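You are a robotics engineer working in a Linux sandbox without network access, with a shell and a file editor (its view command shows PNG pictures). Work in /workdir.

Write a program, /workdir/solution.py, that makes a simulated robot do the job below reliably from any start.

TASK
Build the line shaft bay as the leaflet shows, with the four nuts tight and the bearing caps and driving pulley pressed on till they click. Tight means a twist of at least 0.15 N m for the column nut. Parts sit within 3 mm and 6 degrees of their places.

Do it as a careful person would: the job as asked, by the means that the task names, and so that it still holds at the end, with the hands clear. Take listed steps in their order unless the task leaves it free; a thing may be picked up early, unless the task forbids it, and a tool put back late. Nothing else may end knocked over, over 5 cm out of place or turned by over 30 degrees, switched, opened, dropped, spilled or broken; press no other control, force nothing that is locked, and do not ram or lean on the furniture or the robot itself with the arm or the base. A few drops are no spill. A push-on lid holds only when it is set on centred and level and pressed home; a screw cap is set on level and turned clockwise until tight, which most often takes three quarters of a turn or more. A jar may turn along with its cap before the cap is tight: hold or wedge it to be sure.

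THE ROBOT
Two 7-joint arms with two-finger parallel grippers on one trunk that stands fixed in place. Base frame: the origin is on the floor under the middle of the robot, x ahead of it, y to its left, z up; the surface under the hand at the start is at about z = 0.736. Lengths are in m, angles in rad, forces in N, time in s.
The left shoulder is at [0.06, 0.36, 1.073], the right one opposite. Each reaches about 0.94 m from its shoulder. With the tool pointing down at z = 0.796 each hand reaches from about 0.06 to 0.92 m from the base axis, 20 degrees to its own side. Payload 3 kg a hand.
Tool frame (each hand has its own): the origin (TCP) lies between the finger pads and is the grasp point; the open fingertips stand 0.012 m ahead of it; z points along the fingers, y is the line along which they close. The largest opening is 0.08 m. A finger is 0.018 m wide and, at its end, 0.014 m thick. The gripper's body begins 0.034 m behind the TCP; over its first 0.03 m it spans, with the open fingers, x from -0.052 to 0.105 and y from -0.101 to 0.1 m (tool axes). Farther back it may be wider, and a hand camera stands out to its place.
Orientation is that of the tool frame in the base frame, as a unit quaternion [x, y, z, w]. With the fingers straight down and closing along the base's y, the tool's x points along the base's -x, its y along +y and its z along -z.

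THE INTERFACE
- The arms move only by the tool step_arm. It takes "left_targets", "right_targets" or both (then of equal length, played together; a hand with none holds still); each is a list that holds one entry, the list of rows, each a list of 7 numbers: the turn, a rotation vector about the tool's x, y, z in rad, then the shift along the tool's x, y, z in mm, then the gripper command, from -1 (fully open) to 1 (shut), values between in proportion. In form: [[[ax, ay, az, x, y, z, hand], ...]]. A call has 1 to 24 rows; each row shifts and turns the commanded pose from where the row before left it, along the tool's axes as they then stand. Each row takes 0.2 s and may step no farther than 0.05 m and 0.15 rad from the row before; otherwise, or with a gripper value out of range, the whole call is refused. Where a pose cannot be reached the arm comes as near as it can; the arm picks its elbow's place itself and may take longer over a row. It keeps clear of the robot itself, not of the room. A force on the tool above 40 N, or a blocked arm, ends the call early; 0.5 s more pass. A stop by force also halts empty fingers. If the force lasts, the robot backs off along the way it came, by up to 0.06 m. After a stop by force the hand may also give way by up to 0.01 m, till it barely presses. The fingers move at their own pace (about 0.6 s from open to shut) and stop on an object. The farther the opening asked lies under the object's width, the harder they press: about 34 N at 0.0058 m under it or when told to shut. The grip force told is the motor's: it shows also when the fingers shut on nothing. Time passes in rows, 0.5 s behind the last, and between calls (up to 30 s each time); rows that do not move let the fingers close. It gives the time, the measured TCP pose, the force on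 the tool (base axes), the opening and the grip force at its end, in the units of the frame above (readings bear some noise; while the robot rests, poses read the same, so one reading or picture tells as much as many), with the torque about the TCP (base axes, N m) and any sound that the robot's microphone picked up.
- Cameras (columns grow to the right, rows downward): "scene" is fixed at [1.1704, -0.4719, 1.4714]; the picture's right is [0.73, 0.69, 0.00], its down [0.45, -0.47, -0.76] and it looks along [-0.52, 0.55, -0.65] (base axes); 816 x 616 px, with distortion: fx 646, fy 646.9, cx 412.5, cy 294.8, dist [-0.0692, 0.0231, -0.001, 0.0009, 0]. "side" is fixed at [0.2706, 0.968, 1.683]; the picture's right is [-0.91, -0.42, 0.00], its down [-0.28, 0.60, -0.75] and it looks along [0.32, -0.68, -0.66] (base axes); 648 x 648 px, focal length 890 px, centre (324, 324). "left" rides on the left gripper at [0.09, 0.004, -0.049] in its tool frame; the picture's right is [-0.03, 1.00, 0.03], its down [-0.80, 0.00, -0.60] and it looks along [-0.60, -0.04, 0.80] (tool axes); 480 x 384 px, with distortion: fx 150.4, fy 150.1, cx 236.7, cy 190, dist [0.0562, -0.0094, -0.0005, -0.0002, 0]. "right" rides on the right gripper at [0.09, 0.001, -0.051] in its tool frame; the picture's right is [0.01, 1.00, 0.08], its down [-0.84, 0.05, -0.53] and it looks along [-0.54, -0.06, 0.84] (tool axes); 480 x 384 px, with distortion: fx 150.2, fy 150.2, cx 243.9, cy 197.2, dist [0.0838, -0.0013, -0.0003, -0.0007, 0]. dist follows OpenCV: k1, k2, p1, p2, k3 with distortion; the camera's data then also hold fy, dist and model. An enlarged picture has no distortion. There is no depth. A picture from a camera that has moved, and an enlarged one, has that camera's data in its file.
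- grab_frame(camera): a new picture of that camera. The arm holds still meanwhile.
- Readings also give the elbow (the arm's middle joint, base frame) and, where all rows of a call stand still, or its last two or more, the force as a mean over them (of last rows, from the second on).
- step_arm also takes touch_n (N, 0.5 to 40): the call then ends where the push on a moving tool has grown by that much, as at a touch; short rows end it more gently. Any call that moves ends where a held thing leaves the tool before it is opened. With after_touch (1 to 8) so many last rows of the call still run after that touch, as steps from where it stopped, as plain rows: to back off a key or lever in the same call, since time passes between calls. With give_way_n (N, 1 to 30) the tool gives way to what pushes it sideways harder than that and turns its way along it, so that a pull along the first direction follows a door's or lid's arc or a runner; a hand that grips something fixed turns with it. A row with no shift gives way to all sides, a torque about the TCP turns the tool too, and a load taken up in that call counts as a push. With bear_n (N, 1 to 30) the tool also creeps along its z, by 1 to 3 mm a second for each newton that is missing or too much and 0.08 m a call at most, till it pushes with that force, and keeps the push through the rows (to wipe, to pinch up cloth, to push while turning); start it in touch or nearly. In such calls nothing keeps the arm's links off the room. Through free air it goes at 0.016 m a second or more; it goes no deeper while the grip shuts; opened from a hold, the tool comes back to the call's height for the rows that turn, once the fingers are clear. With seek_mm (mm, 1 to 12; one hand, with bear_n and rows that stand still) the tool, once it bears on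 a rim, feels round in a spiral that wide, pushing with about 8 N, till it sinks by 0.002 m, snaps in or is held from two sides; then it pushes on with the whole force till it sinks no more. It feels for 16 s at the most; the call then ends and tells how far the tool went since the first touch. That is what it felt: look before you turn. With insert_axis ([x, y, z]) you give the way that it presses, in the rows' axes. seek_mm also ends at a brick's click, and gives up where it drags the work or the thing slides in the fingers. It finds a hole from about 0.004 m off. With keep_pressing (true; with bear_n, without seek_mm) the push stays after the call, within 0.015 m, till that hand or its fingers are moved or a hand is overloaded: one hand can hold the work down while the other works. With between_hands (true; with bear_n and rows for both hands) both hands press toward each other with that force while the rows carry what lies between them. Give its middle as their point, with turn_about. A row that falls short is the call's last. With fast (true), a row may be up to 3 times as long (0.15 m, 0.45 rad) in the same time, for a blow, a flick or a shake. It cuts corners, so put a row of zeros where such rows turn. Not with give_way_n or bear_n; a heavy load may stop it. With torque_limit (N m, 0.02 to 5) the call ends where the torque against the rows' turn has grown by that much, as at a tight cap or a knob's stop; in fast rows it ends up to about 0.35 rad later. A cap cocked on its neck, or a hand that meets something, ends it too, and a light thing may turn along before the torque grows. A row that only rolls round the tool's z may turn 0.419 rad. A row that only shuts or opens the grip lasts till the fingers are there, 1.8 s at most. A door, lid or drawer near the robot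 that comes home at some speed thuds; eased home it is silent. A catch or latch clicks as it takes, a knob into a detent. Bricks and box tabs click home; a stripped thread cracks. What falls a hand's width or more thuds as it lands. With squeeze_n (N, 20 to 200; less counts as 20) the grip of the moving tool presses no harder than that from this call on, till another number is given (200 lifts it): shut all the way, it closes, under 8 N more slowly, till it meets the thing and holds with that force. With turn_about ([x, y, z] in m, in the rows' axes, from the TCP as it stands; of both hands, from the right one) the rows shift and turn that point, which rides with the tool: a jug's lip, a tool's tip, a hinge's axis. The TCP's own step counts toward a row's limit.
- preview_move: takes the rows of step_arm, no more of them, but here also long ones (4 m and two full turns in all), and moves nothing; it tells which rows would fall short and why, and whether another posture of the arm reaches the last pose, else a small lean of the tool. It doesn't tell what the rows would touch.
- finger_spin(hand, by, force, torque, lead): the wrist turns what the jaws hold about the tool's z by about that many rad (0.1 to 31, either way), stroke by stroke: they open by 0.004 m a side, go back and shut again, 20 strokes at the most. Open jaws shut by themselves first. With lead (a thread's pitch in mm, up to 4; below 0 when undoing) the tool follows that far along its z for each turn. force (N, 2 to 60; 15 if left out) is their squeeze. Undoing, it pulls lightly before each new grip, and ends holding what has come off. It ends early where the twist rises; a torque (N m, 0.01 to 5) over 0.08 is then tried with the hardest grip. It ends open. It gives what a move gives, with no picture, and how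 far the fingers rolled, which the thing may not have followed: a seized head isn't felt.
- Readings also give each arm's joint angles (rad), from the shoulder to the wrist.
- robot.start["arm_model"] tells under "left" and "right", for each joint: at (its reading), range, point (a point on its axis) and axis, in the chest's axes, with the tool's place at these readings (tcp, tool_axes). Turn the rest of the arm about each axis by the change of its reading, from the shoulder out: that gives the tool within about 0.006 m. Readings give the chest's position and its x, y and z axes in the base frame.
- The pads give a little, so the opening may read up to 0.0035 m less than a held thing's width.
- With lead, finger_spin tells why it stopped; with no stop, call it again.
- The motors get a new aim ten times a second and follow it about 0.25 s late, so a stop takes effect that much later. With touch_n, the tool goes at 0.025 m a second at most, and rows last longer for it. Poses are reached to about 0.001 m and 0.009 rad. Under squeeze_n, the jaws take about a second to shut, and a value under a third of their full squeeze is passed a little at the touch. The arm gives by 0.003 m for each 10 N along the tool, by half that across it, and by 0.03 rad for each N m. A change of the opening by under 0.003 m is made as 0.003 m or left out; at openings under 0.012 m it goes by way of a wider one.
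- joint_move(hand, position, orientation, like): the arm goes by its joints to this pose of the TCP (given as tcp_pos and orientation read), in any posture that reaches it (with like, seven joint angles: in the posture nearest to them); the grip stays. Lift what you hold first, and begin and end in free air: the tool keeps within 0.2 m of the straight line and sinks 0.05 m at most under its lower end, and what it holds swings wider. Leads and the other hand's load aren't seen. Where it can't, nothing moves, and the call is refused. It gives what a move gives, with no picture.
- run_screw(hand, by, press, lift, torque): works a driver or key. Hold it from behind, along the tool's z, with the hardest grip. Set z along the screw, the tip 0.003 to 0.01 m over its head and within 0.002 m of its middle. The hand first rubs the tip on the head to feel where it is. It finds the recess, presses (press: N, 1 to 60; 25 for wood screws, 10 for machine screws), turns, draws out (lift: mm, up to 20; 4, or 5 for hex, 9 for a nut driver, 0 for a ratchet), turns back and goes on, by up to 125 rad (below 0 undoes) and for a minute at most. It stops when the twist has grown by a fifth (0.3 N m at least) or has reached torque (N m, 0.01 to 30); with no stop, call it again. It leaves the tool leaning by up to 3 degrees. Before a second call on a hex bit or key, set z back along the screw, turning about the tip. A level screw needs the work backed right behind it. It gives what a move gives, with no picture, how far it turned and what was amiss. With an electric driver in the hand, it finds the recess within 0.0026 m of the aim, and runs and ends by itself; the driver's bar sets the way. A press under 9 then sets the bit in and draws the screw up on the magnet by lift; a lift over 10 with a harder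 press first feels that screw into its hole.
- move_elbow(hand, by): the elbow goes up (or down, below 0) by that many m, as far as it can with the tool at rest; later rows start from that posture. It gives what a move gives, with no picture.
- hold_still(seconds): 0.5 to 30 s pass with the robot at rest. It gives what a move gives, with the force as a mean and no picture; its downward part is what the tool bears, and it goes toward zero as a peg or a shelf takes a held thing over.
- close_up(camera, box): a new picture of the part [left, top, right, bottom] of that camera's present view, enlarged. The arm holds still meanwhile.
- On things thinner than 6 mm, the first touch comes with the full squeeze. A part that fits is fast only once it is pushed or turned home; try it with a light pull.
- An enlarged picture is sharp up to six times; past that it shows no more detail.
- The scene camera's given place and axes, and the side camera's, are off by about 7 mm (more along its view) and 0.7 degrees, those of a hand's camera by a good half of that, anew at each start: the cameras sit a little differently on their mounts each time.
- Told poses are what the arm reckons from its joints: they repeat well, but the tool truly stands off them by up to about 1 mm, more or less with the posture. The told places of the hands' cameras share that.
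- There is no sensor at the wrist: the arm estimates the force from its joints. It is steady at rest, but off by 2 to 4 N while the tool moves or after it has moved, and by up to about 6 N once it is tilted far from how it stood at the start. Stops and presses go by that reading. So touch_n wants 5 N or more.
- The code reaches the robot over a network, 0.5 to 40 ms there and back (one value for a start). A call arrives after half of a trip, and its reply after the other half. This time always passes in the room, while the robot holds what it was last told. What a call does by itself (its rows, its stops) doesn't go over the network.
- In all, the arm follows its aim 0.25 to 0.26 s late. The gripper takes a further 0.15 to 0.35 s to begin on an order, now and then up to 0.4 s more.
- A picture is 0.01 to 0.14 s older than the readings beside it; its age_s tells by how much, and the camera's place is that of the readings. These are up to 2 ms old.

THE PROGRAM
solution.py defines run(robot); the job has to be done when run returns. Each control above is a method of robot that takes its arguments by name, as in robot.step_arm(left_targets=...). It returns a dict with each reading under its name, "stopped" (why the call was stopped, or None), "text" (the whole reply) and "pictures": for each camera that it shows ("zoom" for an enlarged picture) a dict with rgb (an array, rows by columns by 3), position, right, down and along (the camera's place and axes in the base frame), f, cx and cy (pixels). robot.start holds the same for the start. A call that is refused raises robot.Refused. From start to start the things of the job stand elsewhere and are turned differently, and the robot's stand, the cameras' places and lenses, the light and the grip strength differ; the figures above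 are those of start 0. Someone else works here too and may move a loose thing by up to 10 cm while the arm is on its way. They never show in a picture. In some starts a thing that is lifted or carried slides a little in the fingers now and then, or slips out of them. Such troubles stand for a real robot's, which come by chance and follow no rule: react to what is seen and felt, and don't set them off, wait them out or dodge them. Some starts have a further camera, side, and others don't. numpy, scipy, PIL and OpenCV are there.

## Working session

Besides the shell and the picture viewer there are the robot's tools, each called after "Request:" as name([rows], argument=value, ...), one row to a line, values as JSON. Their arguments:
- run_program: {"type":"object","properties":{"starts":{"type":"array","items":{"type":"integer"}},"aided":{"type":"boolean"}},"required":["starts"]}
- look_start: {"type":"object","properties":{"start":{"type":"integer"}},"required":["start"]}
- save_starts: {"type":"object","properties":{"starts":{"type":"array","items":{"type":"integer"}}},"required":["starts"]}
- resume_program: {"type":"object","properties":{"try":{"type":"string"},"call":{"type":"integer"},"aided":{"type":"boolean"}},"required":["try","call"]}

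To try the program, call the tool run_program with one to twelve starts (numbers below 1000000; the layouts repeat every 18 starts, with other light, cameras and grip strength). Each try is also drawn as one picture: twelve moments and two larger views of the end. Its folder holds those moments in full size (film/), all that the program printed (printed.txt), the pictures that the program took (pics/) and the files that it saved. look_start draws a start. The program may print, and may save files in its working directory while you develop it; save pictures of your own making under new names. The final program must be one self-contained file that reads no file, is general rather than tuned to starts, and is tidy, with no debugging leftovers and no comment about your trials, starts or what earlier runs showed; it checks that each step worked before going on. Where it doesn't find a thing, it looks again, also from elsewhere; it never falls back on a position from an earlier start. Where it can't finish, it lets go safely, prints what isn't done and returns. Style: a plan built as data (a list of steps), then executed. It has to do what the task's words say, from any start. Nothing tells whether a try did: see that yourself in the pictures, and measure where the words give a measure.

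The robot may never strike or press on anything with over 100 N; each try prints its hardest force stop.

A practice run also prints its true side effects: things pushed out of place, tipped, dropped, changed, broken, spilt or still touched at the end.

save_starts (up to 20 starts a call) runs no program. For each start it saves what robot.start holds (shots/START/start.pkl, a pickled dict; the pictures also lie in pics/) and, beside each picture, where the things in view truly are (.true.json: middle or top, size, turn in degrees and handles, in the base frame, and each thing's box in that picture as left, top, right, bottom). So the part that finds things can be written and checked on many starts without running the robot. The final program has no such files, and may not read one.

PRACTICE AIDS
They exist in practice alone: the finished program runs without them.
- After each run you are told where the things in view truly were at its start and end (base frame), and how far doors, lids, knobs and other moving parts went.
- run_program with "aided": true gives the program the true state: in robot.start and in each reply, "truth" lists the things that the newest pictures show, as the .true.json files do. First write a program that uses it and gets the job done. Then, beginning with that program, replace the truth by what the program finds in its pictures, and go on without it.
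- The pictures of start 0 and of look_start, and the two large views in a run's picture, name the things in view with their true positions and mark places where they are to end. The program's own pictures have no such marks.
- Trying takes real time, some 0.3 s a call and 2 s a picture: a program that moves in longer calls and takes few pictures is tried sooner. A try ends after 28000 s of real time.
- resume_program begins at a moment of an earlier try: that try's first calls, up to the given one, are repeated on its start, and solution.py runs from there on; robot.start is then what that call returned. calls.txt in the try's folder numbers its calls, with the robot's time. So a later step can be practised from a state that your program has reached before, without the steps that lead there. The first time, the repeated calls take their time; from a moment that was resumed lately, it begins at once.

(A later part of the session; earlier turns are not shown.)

```bash
cd /workdir && cat src/50_bench.py
```

```text
# ---------------------------------------------------------------- the parts and the bench they lie on

@dataclass
class Grip:
    """The tool's pose in a part's frame."""
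    pose: np.ndarray
    width: float        # of the part between the pads
    span: float         # of what the open fingers have to pass
    cost: float


def grip_pose(tips, yaw, lean, x=0.0):
    """The tool with the lowest edge of its fingertips at a height."""
    return hand_pose((x, 0, tips + 12 * np.cos(np.radians(lean)) + 9 * np.sin(np.radians(abs(lean)))), yaw, lean)


def grips(width, tips, yaws, leans, rolls=(0,), x=0.0, back=0.0, span=0.0, cost=0.0):
    return [Grip(turn(x=roll) @ grip_pose(tips, yaw, lean, x) @ shift(z=-back), width, span or width,
                 cost + max(0, -lean) / 2) for yaw, lean, roll in itertools.product(yaws, leans, rolls)]


@dataclass(eq=False)
class Lie:
    """A part's pose as it rests on the table, and the grips that take it from there."""
    pose: np.ndarray
    grips: list
    turns: tuple = (0,)             # the turns about the vertical at which these grips fit
    holder: Shape = None            # what it lies in
    tipped: np.ndarray = None       # if it has fallen over: the pose from which it settles on a better face


def resting(shape, axes):
    """The pose of a shape that is turned so and touches the table, with its middle over the origin."""
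    pose = axes @ shift(*-shape.middle)
    return shift(z=-apply(pose, np.vstack(shape.solids))[:, 2].min()) @ pose


def fallen(shape, axes, tip, holds, turns=(0,)):
    """The lie of a part that has to be tipped about y by an angle, if any; the holds are grips in the table's frame."""
    pose = resting(shape, axes)
    holds = [Grip(inverse(pose) @ grip.pose, grip.width, grip.span, grip.cost) for grip in holds]
    return Lie(pose, [grip for grip in holds if gap_to(gripper_boxes(0)[4:], grip.pose, shape.cloud).min() > 5], turns,
               tipped=resting(shape, turn(y=tip) @ axes) if tip else None)


def gap_to(boxes, pose, cloud):
    """For each box in the frame of pose, how far the nearest point of the cloud is from it."""
    local = apply(inverse(pose), cloud)
    local = local[((local > boxes[:, 0::2].min(0) - 30) & (local < boxes[:, 1::2].max(0) + 30)).all(1)][:, None]
    outside = np.maximum(np.maximum(boxes[:, 0::2] - local, local - boxes[:, 1::2]), 0)
    return np.sqrt((outside ** 2).sum(2).min(0, initial=900))


def room_round(shape, pose, cloud):
    return gap_to(np.c_[shape.low, shape.high].reshape(1, 6), pose, cloud)[0]


@dataclass(eq=False)
class Kind:
    name: str
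    count: int
    shape: Shape
    period: float                   # the turn about the vertical after which it looks the same; 0 if it is round
    colour: str
    lies: list                      # the usual one comes first
    depth: float                    # how far it goes into its seat
    on: tuple                       # the shapes that it sits on
    joints: tuple = ((0, 0, 5),)    # where it meets them
    push: float = 12.0              # the force, in N, that seats it
    rolls: tuple = ()               # if its axis is level: the turns about it in which it may be seated

    @property
    def axis(self):
        return ALONG if self.rolls else UP

    @property
    def symmetries(self):
        return [turn(x=roll) for roll in self.rolls] or [turn(z=yaw) for yaw in np.arange(0, 360, self.period or 15)]


AROUND, SQUARE, LENGTHWISE, CROSSWISE = range(0, 360, 15), (0, 90, 180, 270), (0, 180), (90, 270)
NOTCH = 7.5     # the turn from one pose of a stroke to the next
LEANS, SLANTS, ROLLS = (0, 10, -10, 20, -20, 30, -30), (0, 20, -20, -38, -48), range(-50, 51, 10)
ON_SIDE, ON_END = turn(y=-90), turn(y=-90) @ turn(z=90)

COLUMN_LIES = [
    Lie(shift(), grips(24, 91.5, SQUARE, LEANS + (-40,))
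        + grips(6, 104, AROUND, LEANS + (40, -40, 50, -50, -60), back=6, cost=30)),
    fallen(COLUMN, turn(y=-91.4), 91.4,
           grips(16, 2, LENGTHWISE, SLANTS, x=-6, span=26) + grips(24, 2, LENGTHWISE, SLANTS, x=-36, cost=10)
           + grips(16, 7, LENGTHWISE, SLANTS, (0, 15, -15), x=22, span=26, cost=5)
           + grips(28, 2, LENGTHWISE, SLANTS, x=60, cost=20))]
NUT_LIES = [
    Lie(shift(), grips(24, 2.5, AROUND, LEANS + (-40,))),
    fallen(NUT, ON_SIDE, 68, grips(24, 4, LENGTHWISE, SLANTS, x=-4) + grips(16, 4, CROSSWISE, SLANTS)),
    fallen(NUT, turn(y=180), 70, grips(24, 2, LENGTHWISE, SLANTS, x=-3), AROUND)]
BEARING_LIES = [
    Lie(shift(), grips(32, 10.5, LENGTHWISE, LEANS) + grips(16, 10.5, CROSSWISE, LEANS, cost=15)),
    fallen(BEARING, ON_SIDE, 68, grips(32, 2, LENGTHWISE, SLANTS)),
    fallen(BEARING, ON_END, 68, grips(16, 12, LENGTHWISE, SLANTS))]
CAP_LIES = [
    Lie(shift(), grips(33, 2, LENGTHWISE, LEANS) + grips(16, 4.5, CROSSWISE, LEANS, cost=25)),
    fallen(CAP, ON_SIDE, 66, grips(33, 2, LENGTHWISE, SLANTS) + grips(24, 2, CROSSWISE, SLANTS[:3], cost=15)),
    fallen(CAP, ON_END, 68, grips(16, 12, LENGTHWISE, SLANTS))]
GIRDER_LIES = [
    Lie(shift(), grips(24, 2.5, CROSSWISE, LEANS)),
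    fallen(GIRDER, ON_SIDE, 70, grips(39, 2, (180,), SLANTS[-1:], x=-21) + grips(23, 2.5, CROSSWISE, LEANS))]
SHAFT_GRIPS = grips(10, -10, LENGTHWISE, LEANS[:3], LEANS, x=-11)
SHAFT_LIES = [Lie(shift(z=32.5), SHAFT_GRIPS, holder=CRADLE), Lie(resting(SHAFT, turn(y=3.4)), SHAFT_GRIPS)]
PULLEY_GRIPS = grips(52, -7, (180,), LEANS, LEANS[:3])
PULLEY_LIES = [
    Lie(shift(z=30), PULLEY_GRIPS, LENGTHWISE, RACK), Lie(shift(z=26), PULLEY_GRIPS, LENGTHWISE),
    fallen(PULLEY, ON_SIDE, 0, grips(52, 2, (180,), SLANTS[-2:], x=-2), AROUND)]

KINDS = {kind.name: kind for kind in (
    Kind("column", 4, COLUMN, 90, "green", COLUMN_LIES, depth=10.5, on=(DECK,)),
    Kind("girder", 2, GIRDER, 180, "black", GIRDER_LIES, depth=30, on=(COLUMN,), joints=((0, -STUD_Y, 10), (0, STUD_Y, 10))),
    Kind("nut", 4, NUT, 0, "warm", NUT_LIES, depth=7, on=(COLUMN, GIRDER), joints=((0, 0, 0),)),
    Kind("bearing", 2, BEARING, 180, "warm", BEARING_LIES, depth=7, on=(GIRDER,), push=20),
    Kind("shaft", 1, SHAFT, 360, "any", SHAFT_LIES, depth=20, on=(BEARING,), rolls=ROLLS,
         joints=((-FRAME_X - SHAFT_X, 0, 0), (FRAME_X - SHAFT_X, 0, 0))),
    Kind("cap", 2, CAP, 180, "warm", CAP_LIES, depth=6.5, on=(BEARING,)),
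    Kind("pulley", 1, PULLEY, 180, "blue", PULLEY_LIES, depth=18, on=(SHAFT,), joints=((0, 0, 0),), rolls=ROLLS))}

# A colour, the heights over the table at which its parts show it, and how long their patches can be.
PATCHES = (("green", (10, 50, 90), 8, 70), ("blue", (38,), 16, 90), ("black", (10,), 110, 200),
           ("any", (16,), 150, 280), ("warm", (10,), 12, 70))
FALLEN_PATCHES = (("green", (16,), 60, 170), ("blue", (12,), 30, 90), ("black", (25,), 25, 130))


@dataclass(eq=False)
class Thing:
    shape: Shape
    pose: np.ndarray
    kind: Kind = None
    lie: Lie = None
    seat: np.ndarray = None     # its place in the floor's frame, once it sits there
    met: float = 1.0            # how well its shape fitted when it was found

    @property
    def cloud(self):
        return apply(self.pose, self.shape.cloud)

    @property
    def middle(self):
        return apply(self.pose, self.shape.middle)

    @property
    def fallen(self):
        return self.lie.tipped is not None

    @property
    def stand(self):
        """The lie in which it is set down on the bare table."""
        return self.kind.lies[1] if self.lie.holder else self.lie

    @property
    def period(self):
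        return 360 if self.fallen else self.kind.period

    def turnings(self, within, step):
        """Its pose, turned about the vertical by angles between which its corners move by step."""
        radius = np.linalg.norm((self.surround(0) - self.middle)[:, :2], axis=1).max()
        within = min(within, self.period / 2)
        count = int(within / np.degrees(step / radius) + 0.7)
        return [spun(self.pose, yaw, self.middle) for yaw in np.linspace(-within, within, 2 * count + 1)]

    def doubt(self, across, height, yaw):
        """How far its pose may be off; a long part that has fallen may lie aslant on something."""
        aslant = self.fallen and self.shape is COLUMN
        return across, across, height + 8 * aslant, 6 * aslant, 6 * aslant, yaw if self.period else 0

    def overlaps(self, other):
        return any(room_round(a.shape, a.pose, [b.middle]) < 4 for a, b in ((self, other), (other, self)))

    def surround(self, margin):
        """The corners of a box round it."""
        return apply(self.pose, box(*np.c_[self.shape.low - margin, self.shape.high + margin].ravel()))


@dataclass
class Transfer:
    """One way to bring a part from where it is to a goal."""
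    cost: float
    part: Thing
    arm: Arm
    grip: Grip
    start: np.ndarray
    goal: np.ndarray
    opening: float = OPEN
    dragged: bool = False


class Bench:
    """What is known of the table and of the things on it, and what the hands can do among them."""

    def __init__(self, arms):
        self.arms, self.table = arms, 740.0
        self.parts, self.fixtures = [], []
        self.floor = np.eye(4)
        self.top = np.zeros(CELLS.shape[:2], bool)      # the cells that are known to be on the table

    def things(self, *without):
        """All that stands on the table."""
        held = [arm.held for arm in self.arms]
        things = [Thing(FLOOR, self.floor), Thing(DECK, self.floor, seat=np.eye(4))] + self.fixtures + self.parts
        return [thing for thing in things if thing not in without and thing not in held]

    def cloud(self, *without):
        return np.vstack([thing.cloud for thing in self.things(*without)])

    def missing(self):
        return [kind for kind in KINDS.values() if sum(part.kind is kind for part in self.parts) < kind.count]

    def loose(self, kind):
        return [part for part in self.parts if part.kind is kind and part.seat is None]

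    def seated(self, kind, seat):
        """The part that sits at this seat, or None."""
        return next((part for part in self.parts
                     if part.kind is kind and part.seat is not None and distance(part.seat, seat) < 20), None)

    @property
    def shaft(self):
        return self.seated(KINDS["shaft"], SHAFT_SEAT)

    def place_floor(self, floor):
        self.floor = floor
        for part in self.parts:
            if part.seat is not None:
                part.pose = floor @ part.seat

    def hand_clear(self, pose, opening, cloud, fingers=1.0, body=7.0):
        """Whether the hand at this pose keeps its distance from the table and the cloud."""
        boxes, room = gripper_boxes(opening), np.repeat((fingers, body), 4)
        lowest = pose[2, 3] + np.minimum(boxes[:, 0::2] * pose[2, :3], boxes[:, 1::2] * pose[2, :3]).sum(1)
        return all(lowest - self.table >= room) and all(gap_to(boxes, pose, cloud) >= room)

    def way_in(self, pose, opening, cloud):
        """Whether the open hand can come down to this pose."""
        poses = [lifted(pose, up) for up in (0, 15, 35)]
        poses += [shift(z=up) @ poses[-1] for up in (25, 65, 115)]
        return all(self.hand_clear(pose, opening, cloud) for pose in poses)

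    def passes(self, arm, pose, cloud):
        """Whether the hand at this pose has room to spare for what it holds, or else for opening."""
        if not self.hand_clear(pose, arm.gap, cloud, 12, 15):
            return False
        if arm.held:
            return room_round(arm.held.shape, pose @ arm.grasp, cloud) >= 12
        return self.hand_clear(pose, OPEN, cloud, 12, 15)

    def askance(self, arm, pose, point):
        """Poses that swing about the vertical through a point, from a second angle of view to the given pose."""
        def free(pose):
            return arm.reaches(pose, -15) and self.passes(arm, arm.drawn_in(pose), cloud)

        cloud = self.cloud()
        swings = [[pose, *itertools.takewhile(free, (spun(pose, side * yaw, point) for yaw in (15, 30, 45, 60)))]
                  for side in SIDES]
        best = max(swings, key=lambda swing: len(swing) - self.strain(arm, swing[-1]) / 30)
        return [arm.drawn_in(pose) for pose in best[::-1]]

    @staticmethod
    def strain(arm, pose):
        """How awkward a pose is for an arm."""
        return np.maximum(0, 30 - arm.slack(pose)) + 0.04 * abs(arm.roll(pose) + 20) + tilt_of(pose @ DOWN) / 2

    def transfers(self, part, start, lie, goals, arms):
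        """The ways to take the part, as it lies at start, to one of the goals; the best come first."""
        ways, goals = [], np.reshape(goals, (-1, 4, 4))
        for arm, grip, pose in itertools.product(arms, lie.grips, [spun(start, yaw, start[:3, 3]) for yaw in lie.turns]):
            first, last = pose @ grip.pose, goals @ grip.pose
            if arm.reaches(first):
                costs = grip.cost + self.strain(arm, first) + self.strain(arm, last) + distance(first, last) / 60
                ways += [Transfer(costs[k], part, arm, grip, pose, goals[k]) for k in np.flatnonzero(arm.reaches(last))]
        cloud, openings = self.cloud(part), {}
        for way in sorted(ways, key=lambda way: way.cost):
            span, first = way.grip.span, way.start @ way.grip.pose
            if first.tobytes() not in openings:
                openings[first.tobytes()] = next((span + play for play, room in ((22, 29), (14, 19), (7, 7))
                                                  if self.way_in(first, span + room, cloud)), None)
            way.opening = openings[first.tobytes()]
            if way.opening and self.way_in(way.goal @ way.grip.pose, span + 7, cloud):
                yield way

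    def transfer(self, part, start, lie, goals, arms):
        return next(self.transfers(part, start, lie, goals, arms), None)

    def spots(self, part, pose, yaws, count=4, apart=35):
        """Free places for a part in a pose, with room for the fingers; the nearest to both shoulders come first."""
        taken = covered(thing.cloud for thing in self.things(part))
        free = largest(grown(self.top, -8)) & ~grown(taken, 6)
        farther = np.max([np.linalg.norm(CELLS - arm.shoulder[:2], axis=2) for arm in self.arms], axis=0)
        costs = np.where(grown(taken, 34) | grown(~self.top, apart - 15), np.inf, farther + 20 * grown(taken, 44))
        spots = []
        for yaw in yaws:
            footprint = covered([apply(level(*CELLS[30, 30], 0, yaw) @ pose, part.shape.corners)])[:61, :61]
            left = np.where(cv2.erode(free.astype(np.uint8), footprint.astype(np.uint8)), costs, np.inf)
            for _ in range(count):
                point = CELLS.reshape(-1, 2)[left.argmin()]
                spots.append((left.min(), level(*point, self.table, yaw) @ pose))
                left[np.hypot(*(CELLS - point).T).T < apart] = np.inf
        return [spot for cost, spot in sorted(spots, key=lambda entry: entry[0]) if cost < np.inf]

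    def near_spots(self, part):
        return self.spots(part, part.stand.pose, np.arange(0, part.kind.period or 1, 15))

    def all_spots(self, part, pose):
        return self.spots(part, pose, range(0, 360, 30), 40, 60)

    def move_to(self, part, spot):
        """The best way to stand the part on a spot, or None."""
        return self.transfer(part, part.pose, part.lie, [spot @ same for same in part.kind.symmetries], self.arms)

    def right(self, part):
        """A transfer that tips a fallen part up, or else lays it where a hand can do that; or None."""
        lie = part.lie
        tips, moves = (self.transfers(part, part.pose, lie, self.all_spots(part, pose), self.arms)
                       for pose in (lie.tipped, lie.pose))
        moves = (way for way in moves
                 if self.transfer(part, way.goal, lie, way.goal @ inverse(lie.pose) @ lie.tipped, self.arms))
        return next(itertools.chain(tips, moves), None)

    def half_turn(self, pulley, arm):
        """A transfer that stands the pulley on the table, and the poses in which the hand goes round it there."""
        lie, cloud = Lie(PULLEY_LIES[1].pose, PULLEY_GRIPS), self.cloud(pulley)
        for way in self.transfers(pulley, pulley.pose, lie, self.all_spots(pulley, lie.pose), [arm]):
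            for side in SIDES:
                poses = [way.goal @ grip_pose(-7, 180 + side * yaw, 0) for yaw in range(0, 181, 20)]
                poses.append(way.goal @ turn(z=180) @ way.grip.pose)
                if all(arm.reaches(pose) and self.hand_clear(pose, OPEN, cloud, 5, 12) for pose in poses):
                    if self.way_in(poses[-1], OPEN, cloud):
                        return way, poses
        raise Trouble("there is no room to turn the pulley round")

    def choose(self, kind, seat, arms):
        """The best next transfer towards filling a seat, and whether it ends there and not at a spot on the way."""
        goals = [self.floor @ seat @ symmetry for symmetry in kind.symmetries]
        parts = [part for part in self.loose(kind) if distance(part.pose, goals[0]) < 30] or self.loose(kind)
        for part in parts:
            way = part.fallen and self.right(part)
            if way:
                return way, False
        upright = [part for part in parts if not part.fallen]
        ways = [self.transfer(part, part.pose, part.lie, goals, arms) for part in upright]
        choices = [(way.cost, way, True) for way in ways if way]
        for part in upright:
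            for tried, spot in enumerate(self.near_spots(part)):
                if any(part.lie.holder or cost < 50 + 10 * tried for cost, _, _ in choices):
                    break
                second = self.transfer(part, spot, part.stand, goals, arms)
                first = second and self.move_to(part, spot)
                if first:
                    choices.append((30 + first.cost + second.cost, first, False))
        if choices:
            return min(choices, key=lambda choice: choice[0])[1:]
        for way in itertools.chain(*map(self.rescues, parts), *map(self.drags, parts)):
            return way, False
        raise Trouble(f"no hand can bring a {kind.name} to its place")

    def can_take(self, part, pose):
        return self.transfer(part, pose, part.lie, pose, self.arms) is not None

    def without(self, parts, *fixtures):
        """The bench as it would be with some parts gone and more fixtures on it."""
        bench = copy.copy(self)
        bench.parts, bench.fixtures = [part for part in self.parts if part not in parts], [*self.fixtures, *fixtures]
        return bench

    def built(self):
        """The bench as it will be once the frames stand."""
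        return self.without([part for part in self.parts if part.shape in (COLUMN, GIRDER)], Thing(BUILT_BAY, self.floor))

    def precaution(self):
        """A transfer that helps a small part which the frames would shut in, or None."""
        built = self.built()
        return next((way for part in built.parts if not built.can_take(part, part.pose) for way in self.rescues(part)), None)

    def rescues(self, stranded):
        """Transfers that bring a part, or else a neighbour that is in the hand's way, to a free spot."""
        def frees(parts):
            return self.without(parts).can_take(stranded, stranded.pose)

        near = [part for part in self.parts
                if part.seat is None and not part.lie.holder and distance(part.pose, stranded.pose) < 150]
        near.sort(key=lambda part: -distance(part.pose, stranded.pose))
        for part in list(near):
            others = [other for other in near if other is not part]
            near = others if frees(others) else near
        for part in (near or [stranded]) if frees(near) else ():
            for spot in self.near_spots(part) if self.can_take(part, part.pose) else ():
                way = self.move_to(part, spot)
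                if way and distance(spot, stranded.pose) > 80 and self.built().can_take(part, spot):
                    yield way

    def pinches(self, part):
        """Makeshift grips, from any side and anywhere along a part, that are good enough for dragging it."""
        own, size = part.cloud, part.shape.high - part.shape.low
        length, along = max(0, size.max() / 2 - 12) * (size.max() > 60), part.pose[:3, size.argmax()]
        for offset, yaw, lean, aside in itertools.product(np.linspace(-length, length, 1 + int(length / 10)), AROUND,
                                                          LEANS + (-40, -50), (0, 6, -6)):
            x, y, z = part.middle + offset * along
            pose = shift(x, y) @ grip_pose(max(z - 7, self.table + 2), yaw, lean) @ shift(aside)
            local = apply(inverse(pose), own)
            between = local[(abs(local[:, 0]) < 12) & (local[:, 2] < 14), 1]
            pose, width = pose @ shift(y=(between.min() + between.max()) / 2), np.ptp(between)
            if width < OPEN - 22 and gap_to(gripper_boxes(0)[4:], pose, own).min() > 5:
                yield Grip(inverse(part.pose) @ pose, width, width, 2 * width + abs(offset) / 5 + 3 * abs(aside))

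    def drags(self, part):
        """Transfers that slide a part which cannot be gripped properly over the table, to where it can."""
        cloud, off_table = self.cloud(part), ~grown(self.top, 8)

        def stages(step, pose):
            return [shift(*share * step) @ pose for share in np.linspace(0.15, 1, 8)]

        steps = [turn(z=yaw)[:3, 0] * length for length in (40, 70, 100, 140) for yaw in AROUND]
        steps = [step for step in steps
                 if not (off_table & covered([part.cloud + step])).any()
                 and all(room_round(part.shape, pose, cloud) > 0 for pose in stages(step, part.pose))
                 and all(self.can_take(part, pose) for pose in stages(step, part.pose)[-2:])]
        for way in self.transfers(part, part.pose, Lie(part.pose, list(self.pinches(part))), part.pose, self.arms):
            for step in steps:
                if all(way.arm.reaches(pose) and self.hand_clear(pose, way.opening, cloud)
                       for pose in stages(step, part.pose @ way.grip.pose)):
                    yield replace(way, goal=shift(*step) @ part.pose, dragged=True)

    def best_pose(self, poses, opening, arms, touched):
        """Which of the arms and which of the poses are best for touching a thing."""
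        cloud = self.cloud(touched)
        choices = [(self.strain(arm, pose), arm, pose) for arm in arms for pose in poses if arm.reaches(pose)]
        for _, arm, pose in sorted(choices, key=lambda choice: choice[0]):
            if self.way_in(pose, opening, cloud):
                return arm, pose
        raise Trouble(f"no hand can get at the {touched.kind.name}")

    def stroke(self, nut, seat, opening):
        """The arm and the poses, round the nut's seat, of the longest clockwise stroke that a hand can make."""
        cloud, strokes = self.cloud(nut), []
        for arm, lean in itertools.product(self.arms, (0, 10, -20, -30, -40)):
            rolls = np.arange(-196, 108, NOTCH)[::-arm.sign]
            poses = [grip_pose(6, arm.outward(seat[:3, 3]) + arm.sign * roll, lean) for roll in rolls]
            for free, run in itertools.groupby(poses, lambda pose: arm.reaches(seat @ pose, 9)
                                               and self.hand_clear(seat @ pose, opening, cloud)):
                run = list(run)
                if free and len(run) > 5:
                    slack = min(arm.slack(seat @ pose) for pose in run)
                    strokes.append((NOTCH * len(run) / (3 if lean else 1) - abs(lean) / 3 + min(slack, 100) / 10, arm, run))
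        if not strokes:
            raise Trouble("no hand can get round the nut")
        return max(strokes, key=lambda stroke: stroke[0])[1:]

    def detour(self, arm, start, goal):
        """The poses of a level way that carries a part round the bay floor rather than over it."""
        def cost(poses):
            points = np.array(poses)[:, :3, 3]
            over = (abs(apply(inverse(self.floor), points)[:, :2]) < FLOOR.high[:2] + 25).all(1)
            return np.linalg.norm(np.diff(points, axis=0), axis=1) @ (1 + 5 * (over | ~arm.reaches(np.array(poses), 0)))[1:]

        (x, y, z), (side, front) = apply(inverse(self.floor), goal[:3, 3]), FLOOR.high[:2] + 50
        ring = apply(self.floor, [(-side, y, z), (-side, -front, z), (x, -front, z), (side, -front, z), (side, y, z)])
        vias = [()] + [ring[a:b][::order] for a, b in itertools.combinations(range(6), 2) for order in SIDES]
        return min((arm.sweep(start, goal, via) for via in vias), key=cost)

    def route(self, arm, goal):
        """The legs of the lowest way up, across and down that passes everything with room to spare."""
        cloud, start = self.cloud(), arm.pose
        lowest = max(start[2, 3], goal[2, 3], 0 if arm.held else self.table + 170)
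        for height in lowest + np.arange(0, 300, 15):
            ends = [shift(z=height - pose[2, 3]) @ pose for pose in (start, goal)]
            across = self.detour(arm, *ends) if arm.held else arm.sweep(*ends)
            if all(self.passes(arm, pose, cloud) for pose in across):
                return [across[:1], across[1:], [arm.drawn_in(goal)]]
        raise Trouble("no free way for the hand")
```

```bash
cd /workdir && cat src/40_arm.py src/60_survey.py src/80_plan.py
```

```text
# ---------------------------------------------------------------- the arms

OPEN, SHUT = 80.0, 0.0
UPPER_ARM, FOREARM, WRIST_OFFSET, HAND_LENGTH = 326.6, 392.8, 88.0, 207.0


class Arm:
    """One arm with its gripper and its camera."""

    def __init__(self, rig, side):
        self.rig, self.side = rig, side
        self.sign = 1 if side == "left" else -1
        start = rig.robot.start
        self.shoulder = 1000 * (np.array(start["chest position"]) + start["arm_model"][side]["point"][0])
        self.posture = self.reading("joint angles")
        self.lens = start["pictures"][side]
        self.mount = inverse(self.pose) @ camera_pose(self.lens)
        self.camera_error = np.zeros(6)
        self.white = np.ones(3, np.float32)
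        self.opening = OPEN
        self.settled, self.busy = True, False
        self.held, self.width, self.span = None, 0.0, 0.0
        self.grasp = None       # the held part's pose in the tool frame
        self.errand = ()        # where it was taken and where it is to go

    # readings

    def reading(self, name):
        return self.rig.readings[f"{self.side}_{name}"]

    @property
    def pose(self):
        return frame(Rotation.from_quat(self.reading("orientation")).as_matrix(), 1000 * np.array(self.reading("tcp_pos")))

    @property
    def gap(self):
        return 1000 * self.reading("finger_gap")

    @property
    def force(self):
        return np.array(self.reading("contact_force"))

    @property
    def twist(self):
        return self.reading("moment")[2]

    @property
    def grips_part(self):
        return abs(self.gap - self.width + 1) < 3

    @property
    def contorted(self):
        """Whether the upper arm has rolled far, which takes the shoulder towards its stop."""
        return abs(self.reading("joint angles")[2]) > 1

    # reach, for one pose or a stack of them

    def to_wrist(self, pose):
        """The line from the shoulder to the wrist."""
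        along = pose[..., :3, 2]
        flange = pose[..., :3, 3] - HAND_LENGTH * along - self.shoulder
        across = flange - along * (flange * along).sum(-1, keepdims=True)
        return flange - WRIST_OFFSET * across / np.linalg.norm(across, axis=-1, keepdims=True)

    def slack(self, pose):
        """How much farther the arm could stretch."""
        return UPPER_ARM + FOREARM - np.linalg.norm(self.to_wrist(pose), axis=-1)

    def outward(self, point):
        return bearing_of(point - self.shoulder)

    def roll(self, pose):
        """The last joint's angle, about; it runs from -209 to 119 degrees."""
        return wrap(self.sign * (hand_yaw(pose) - bearing_of(self.to_wrist(pose))) + 45) - 45

    def bends(self, pose):
        """How far the tool is bent down from the line of the forearm, and how far aside."""
        x, y, z = np.moveaxis(self.to_wrist(pose), -1, 0)
        u, v, w = np.moveaxis(pose[..., :3, 2], -1, 0)
        flat, length = np.hypot(x, y), np.sqrt(x * x + y * y + z * z)
        elbow = np.arccos(np.clip((length ** 2 + FOREARM ** 2 - UPPER_ARM ** 2) / (2 * length * FOREARM), -1, 1))
        forearm = np.arctan2(-z, flat) + elbow + np.radians(12)
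        down, aside = -w * np.cos(forearm) - (u * x + v * y) / flat * np.sin(forearm), (v * x - u * y) / flat
        return np.degrees(np.arcsin(np.clip([down, abs(aside)], -1, 1)))

    def reaches(self, pose, slack=6):
        (down, aside), roll = self.bends(pose), self.roll(pose)
        return ((self.slack(pose) >= slack) & (down > -12) & (aside - 200 < roll) & (roll < 108 - aside)
                & (self.sign * pose[..., 1, 3] > -260))

    def drawn_in(self, pose, slack=4):
        """The pose, brought towards the shoulder as far as is needed to reach it."""
        for _ in range(6):
            lack = slack - self.slack(pose)
            if lack < 0.05:
                break
            pose = turn(z=self.outward(pose[:3, 3])) @ shift(-lack) @ turn(z=-self.outward(pose[:3, 3])) @ pose
        return pose

    # moves

    def rows(self, poses, step):
        """Rows that lead from where the tool is through the poses; None gives a row that stands still."""
        rows, here, grip = [], self.pose, 1 - self.opening / 40
        for pose in poses:
            if pose is None:
                rows.append([0, 0, 0, 0, 0, 0, grip])
                continue
            only_rolls = np.allclose(here[:, 2:], pose[:, 2:], atol=1e-7)
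            count = int(np.ceil(max(distance(here, pose) / step, angle_between(here, pose) / (23 if only_rolls else 8), 0.01)))
            stops = [blend(here, pose, k / count) for k in range(count + 1)]
            for a, b in zip(stops, stops[1:]):
                rows.append([*np.radians(turn_between(a, b)), *apply(inverse(a), b[:3, 3]), grip])
            here = pose
        return [[round(float(value), 6) for value in row] for row in rows]

    def move(self, *poses, step=40.0, opening=None, **options):
        """Set the fingers, if asked, and go straight through the poses; returns why the arm stopped early, or None."""
        if opening is not None:
            self.opening, poses = float(np.clip(opening, SHUT, OPEN)), (None, *poses)
        rows = self.rows(poses, step)
        self.settled = False
        for first in range(0, len(rows), 24):
            stopped = self.rig.call("step_arm", **{f"{self.side}_targets": [rows[first:first + 24]]}, **options)["stopped"]
            if self.held and not self.grips_part:
                raise Trouble(f"the {self.held.kind.name} slipped out of the fingers")
            if stopped:
                break
        return stopped

    def glide(self, *poses, **options):
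        """A move in which nothing is to be touched."""
        stopped = self.move(*poses, **options)
        if stopped:
            raise Trouble(f"the {self.side} arm was stopped: {stopped}")

    def bear_down(self, force, **options):
        """Press straight down with a force, however the hand leans."""
        self.move(None, None, None, bear_n=force, insert_axis=[float(value) for value in -self.pose[2, :3]], **options)

    def sweep(self, start, goal, via=()):
        """Poses from start to goal, by way of some points, that turn the wrist the way round that its range allows."""
        yaw = hand_yaw(start)
        swing = (self.sign * (self.roll(goal) - self.roll(start))
                 + wrap(bearing_of(self.to_wrist(goal)) - bearing_of(self.to_wrist(start))))
        first, last = turn(z=-yaw) @ start, turn(z=-yaw - swing) @ goal
        corners = np.vstack([start[:3, 3], *via, goal[:3, 3]])
        run = np.r_[0, np.linalg.norm(np.diff(corners, axis=0), axis=1).cumsum()]
        count = int(max(run[-1] / 36, (abs(swing) + angle_between(first, last)) / 7.5)) + 2
        return [self.drawn_in(frame((turn(z=yaw + swing * share) @ blend(first, last, share))[:3, :3],
                                    [np.interp(share * run[-1], run, values) for values in corners.T]))
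                for share in np.linspace(0, 1, count)]

    def expect(self, pose, within):
        if distance(self.pose, pose) > within or angle_between(self.pose, pose) > within:
            raise Trouble(f"the {self.side} arm fell short of its aim")

    def arrive(self, pose):
        """Go to a pose nearby and take out most of what the joints' friction leaves over."""
        self.glide(pose, step=15)
        for _ in range(2):
            if np.linalg.norm((self.pose - pose)[:3, 3] * (1, 1, 0.5)) > 0.8:
                self.glide(blend(self.pose, pose, 0.7))
        self.expect(pose, 3.5)

    def straighten(self):
        """Bring the arm back to its usual posture, if there is a way."""
        with contextlib.suppress(Trouble):
            self.rig.call("joint_move", hand=self.side, position=list(self.reading("tcp_pos")),
                          orientation=list(self.reading("orientation")), like=list(self.posture))

    def settle(self):
        if not self.settled:
            self.rig.call("hold_still", seconds=0.5)
            self.settled = True

    # pictures

    def camera_at(self, pose):
        return pose @ self.mount @ nudge(self.camera_error)

    def raw_pixels(self, points, pose):
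        lens = self.lens
        local = apply(inverse(self.camera_at(pose)), points)
        local[:, 2] = np.maximum(local[:, 2], 0.4 * np.linalg.norm(local[:, :2], axis=1))
        matrix = np.array([[lens["f"], 0, lens["cx"]], [0, lens.get("fy", lens["f"]), lens["cy"]], [0, 0, 1]], float)
        bend = np.array(lens.get("dist", np.zeros(5)), float)
        return cv2.projectPoints(local[:, None], np.zeros(3), np.zeros(3), matrix, bend)[0][:, 0]

    def look(self, points=None):
        """An enlarged picture that just holds the points, or the whole view."""
        self.settle()
        size = np.array(self.lens["rgb"].shape[1::-1])
        low, high = np.zeros(2), size
        if points is not None:
            pixels = np.clip(self.raw_pixels(points, self.pose), 0, size)
            half = size / 2 * np.clip((1.1 * np.ptp(pixels, axis=0) / size).max(), 1 / 6, 1)
            centre = np.clip((pixels.min(0) + pixels.max(0)) / 2, half, size - half)
            low, high = centre - half, centre + half
        reply = self.rig.call("close_up", camera=self.side, box=[int(round(value)) for value in (*low, *high)])
        return View(reply["pictures"]["zoom"], self)


class Rig:
    """The robot, its latest readings and the sounds heard so far."""

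    def __init__(self, robot):
        self.robot, self.readings, self.sounds = robot, dict(robot.start), []
        self.arms = [Arm(self, "left"), Arm(self, "right")]

    def call(self, control, **arguments):
        try:
            reply = getattr(self.robot, control)(**arguments)
        except self.robot.Refused as refusal:
            raise Trouble(f"{control} was refused: {refusal}") from refusal
        self.readings.update(reply)
        if reply.get("heard"):
            self.sounds.append(str(reply["heard"]))
        return reply

    def close_in(self, step):
        """Shift the left hand by a short step and, at the same time, the right one against it."""
        targets = {}
        for arm in self.arms:
            arm.settled = False
            targets[f"{arm.side}_targets"] = [arm.rows([shift(*arm.sign * step) @ arm.pose], 40)]
        self.call("step_arm", **targets)

    def pinch(self, axis):
        """The force with which the hands press towards each other along an axis."""
        return sum(-arm.sign * arm.force for arm in self.arms) @ axis / 2

    @property
    def clicked(self):
        return any("snap" in sound or "click" in sound for sound in self.sounds)


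# ---------------------------------------------------------------- getting about and finding things

STANDS = ((640, 130), (640, 430), (740, 280), (560, 280), (720, 0), (540, 60), (560, 540), (730, 500), (650, 280))
SURE, LIKELY = 0.55, 0.4    # shares of a shape's edges that have to be met: to find it, and to confirm it


class Surveyor:
    """Moves the hands through free air and finds out where things are."""

    def __init__(self, robot):
        self.rig = Rig(robot)
        self.arms = self.rig.arms
        self.bench = Bench(self.arms)
        self.last_seen, self.floor_moved = None, False

    def rest(self, arm):
        """Bring an arm out of the way and into its usual posture."""
        home = hand_pose((620, arm.sign * 560, self.bench.table + 310), 0)
        if distance(arm.pose, home) > 15:
            self.go(arm, home)
        if arm.contorted and not arm.held:
            arm.straighten()

    def travel(self, arm, goal):
        """Bring a hand to a pose in free air, with the other one out of the way unless it is busy."""
        other = self.arms[arm is self.arms[0]]
        if not other.busy:
            self.rest(other)
        if arm.contorted and not arm.held:
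            self.rest(arm)
        self.go(arm, goal)

    def go(self, arm, goal):
        for leg in self.bench.route(arm, goal):
            if len(leg) > 1 or distance(arm.pose, leg[0]) > 1.5 or angle_between(arm.pose, leg[0]) > 1:
                arm.glide(*leg)
                arm.expect(leg[-1], 35)

    def stands(self, near=None):
        """Bring the hands, one after the other, to places from which they look over the table."""
        stands = [(arm, hand_pose((x, arm.sign * y, self.bench.table + height), 0, -20))
                  for height in (300, 240) for x, y in STANDS for arm in self.arms]
        if near is not None:
            stands.sort(key=lambda stand: distance(stand[1], shift(70, 0, 450) @ near))
        for arm, pose in stands:
            self.travel(arm, pose)
            if not arm.held and arm.opening != OPEN:
                arm.move(opening=OPEN)
            yield arm

    def hiders(self, thing):
        """The shapes near a thing that may stand in front of it."""
        return [(other.shape, other.pose) for other in self.bench.things(thing)
                if other.kind and distance(other.pose, thing.pose) < 200]

    def survey(self):
        pad_views = [self.calibrate(arm) for arm in self.arms]
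        self.find_floor(8)
        for arm, views in zip(self.arms, pad_views):
            self.measure_floor(arm, views)
        self.find_leaflet()
        self.find_parts()

    def calibrate(self, arm):
        """Find the camera's place on the hand from pictures of the finger pads, which are returned."""
        for x, y in STANDS:
            self.travel(arm, hand_pose((x, arm.sign * (y + 200), self.bench.table + 240), 0, -25))
            views = []
            for opening in (OPEN, 24):
                arm.move(opening=opening)
                views += [arm.look(apply(arm.pose, slab(36, 26, -14, 18, y=side * (opening / 2 + 5)))) for side in SIDES]
            arm.move(opening=OPEN)
            if calibrate_on_pads(arm, views) > 0.7:
                arm.white = table_white(arm.look(), self.bench.table)
                return views
        raise Trouble(f"the {arm.side} camera does not show the finger pads")

    def find_floor(self, doubt):
        """Find the bay floor; the table's height may be off by doubt."""
        bench = self.bench
        for arm in self.stands():
            view = arm.look()
            for point in patches(chart(view, colour_masks(view)["warm"], [bench.table + DECK_Z]), 190, 330):
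                guess = level(*point, bench.table, -90)
                close = arm.look(apply(guess, slab(380, 330, 0, 30)))
                poses = [shift(z=z) @ guess @ turn(z=yaw) for yaw in range(-50, 51, 2) for z in {-doubt, 0, doubt}]
                finds = search(DECK, poses, [close], 24, 3)
                floor, met = max((fit(DECK, pose, [close], (4, 4, doubt, 0, 0, 2), reaches=WIDE) for pose in finds),
                                 key=lambda found: found[1])
                if met > LIKELY:
                    bench.place_floor(floor)
                    self.floor_moved = False
                    return
        raise Trouble("the bay floor is not to be seen")

    def measure_floor(self, arm, pad_views):
        """Look at the floor from three sides, for its exact place and for that of the camera."""
        bench, views = self.bench, []
        for yaw in (-70, 0, 70):
            point = bench.floor[:3, 3] + (-40, 0, 220)
            self.travel(arm, hand_pose(point, 0.6 * arm.outward(point) + yaw))
            views.append(arm.look(apply(bench.floor, FLOOR.corners)))
        floor, met = calibrate(arm, pad_views, views, bench.floor, (8, 6) + WIDE)
        if met < LIKELY:
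            raise Trouble("the bay floor could not be measured")
        bench.floor, bench.table = floor, floor[2, 3]

    def find_leaflet(self):
        """The leaflet stands behind the floor, where the hands have to keep clear of it."""
        bench = self.bench
        poses = [bench.floor @ level(-30, 220, 0, yaw) for yaw in range(-44, 45, 2)]
        for aside in (120, 30, 220):
            views = []
            for arm in self.arms[::-1]:
                self.travel(arm, hand_pose((640, bench.floor[1, 3] + arm.sign * aside, bench.table + 300), 0, 10))
                views.append(arm.look())
            pose, met = max((fit(LEAFLET, find, views, (10, 10, 0, 0, 0, 3), reaches=(8, 6) + FINE)
                             for find in search(LEAFLET, poses, views, 190, 4)), key=lambda found: found[1])
            if met > 0.45:
                bench.fixtures.append(Thing(LEAFLET, pose))
                return

    def find_parts(self):
        """Look from stand after stand till all parts are known."""
        for arm in self.stands(self.last_seen) if self.bench.missing() else ():
            self.scan(arm)
            if not self.bench.missing():
                self.bench.top |= covered([self.bench.cloud()])
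                return
        if self.bench.missing():
            raise Trouble(f"a {self.bench.missing()[0].name} is not to be seen")

    def scan(self, arm):
        """Look closely at each patch of colour that no known thing accounts for."""
        view, bench = arm.look(), self.bench
        masks, below, missing = colour_masks(view), view.pose[:2, 3], set(bench.missing())
        bench.top |= chart(view, ~masks["any"], [bench.table]) & (np.linalg.norm(CELLS - below, axis=2) < 340)
        lost, unknown = self.last_seen is not None, ~silhouettes(view, bench.things())
        for colour, heights, shortest, longest in PATCHES + (FALLEN_PATCHES if lost else ()):
            kinds = [kind for kind in KINDS.values() if kind.colour == colour]
            cells = chart(view, masks[colour], bench.table + np.array(heights)) & chart(view, unknown, [bench.table + heights[0]])
            for point in patches(cells, shortest, longest):
                if np.linalg.norm(point - below) < 340 and set(kinds) & missing:
                    self.identify(arm, [Thing(kind.shape, shift(*point, bench.table) @ lie.pose, kind, lie)
                                        for kind in kinds for lie in kind.lies[:None if lost else 1]])

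    def identify(self, arm, guesses):
        """Add to the bench whichever of the guessed parts fits best, if it fits well and better than its rivals."""
        bench = self.bench
        foot = shift(*guesses[0].middle[:2], bench.table)
        corners = apply(inverse(foot), np.vstack([part.surround(0) for part in guesses]))
        radius = np.linalg.norm(corners[:, :2], axis=1).max()
        span, step = 10 + radius / (6 if self.last_seen is None else 3), 1.2 + radius / 80
        view = arm.look(apply(foot, rod(2 * (radius + span), 0, corners[:, 2].max())))
        for part in guesses:
            part.pose, part.met = best_fit(part.shape, part.turnings(180, 2 * step), [view], span, part.doubt(3, 0.5, 5),
                                           self.hiders(part), step)
        part = max(guesses, key=lambda guess: guess.met)
        rivals = [thing for thing in bench.things() if thing.shape is not part.lie.holder and thing.overlaps(part)]
        if part.kind not in bench.missing() + [rival.kind for rival in rivals]:
            rivals.append(min((other for other in bench.parts if other.kind is part.kind), key=lambda other: other.met))
        if part.met > max([SURE] + [rival.met + 0.05 for rival in rivals]):
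            bench.parts = [other for other in bench.parts if other not in rivals] + [part]
            if part.lie.holder and part.lie.holder not in [fixture.shape for fixture in bench.fixtures]:
                bench.fixtures.append(Thing(part.lie.holder, part.pose))


# ---------------------------------------------------------------- the plan

FRAMES = {"left": -FRAME_X, "right": FRAME_X}
CORNERS = {f"{row} {side}": (x, y) for row, y in (("far", STUD_Y), ("near", -STUD_Y)) for side, x in FRAMES.items()}

# Each step: its name, what is done, and to which kind of part at which seat in the floor's frame.
PLAN = [
    ("finding the parts", Builder.survey),
    ("making room", Builder.make_room),
    *[(f"{name} column", Builder.place, KINDS["column"], shift(x, y, DECK_Z)) for name, (x, y) in CORNERS.items()],
    *[(f"{name} girder", Builder.place, KINDS["girder"], shift(x, 0, CAPITAL_Z)) for name, x in FRAMES.items()],
    *[(f"{name} nut", Builder.screw_on, KINDS["nut"], shift(x, y, GIRDER_TOP_Z)) for name, (x, y) in CORNERS.items()],
    *[(f"{name} bearing", Builder.place, KINDS["bearing"], shift(x, 0, GIRDER_TOP_Z)) for name, x in FRAMES.items()],
    ("line shaft", Builder.place, KINDS["shaft"], SHAFT_SEAT),
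    *[(f"{name} cap", Builder.snap_on, KINDS["cap"], shift(x, 0, CHEEK_Z)) for name, x in FRAMES.items()],
    ("driving pulley", Builder.press_on, KINDS["pulley"], SHAFT_SEAT @ shift(PULLEY_X)),
]
ATTEMPTS = 5


def attempt(name, action, recover):
    """Try an action till it works, a few times at the most; returns whether it did."""
    for number in range(ATTEMPTS):
        try:
            if number:
                recover()
            action()
            return True
        except Trouble as trouble:
            print(f"{name}: {trouble}")
    return False


def execute(builder, plan):
    """Work through the plan as far as it goes; returns the names of the steps that are left."""
    for index, (name, action, *arguments) in enumerate(plan):
        if not attempt(name, lambda: action(builder, *arguments), builder.recover):
            return [step[0] for step in plan[index:]]
    return []


def run(robot):
    builder = Builder(robot)
    left = execute(builder, PLAN)
    attempt("clearing the hands", builder.withdraw, builder.let_go)
    print(f"Not done: {', '.join(left)}." if left else "The line shaft bay is built.")
```

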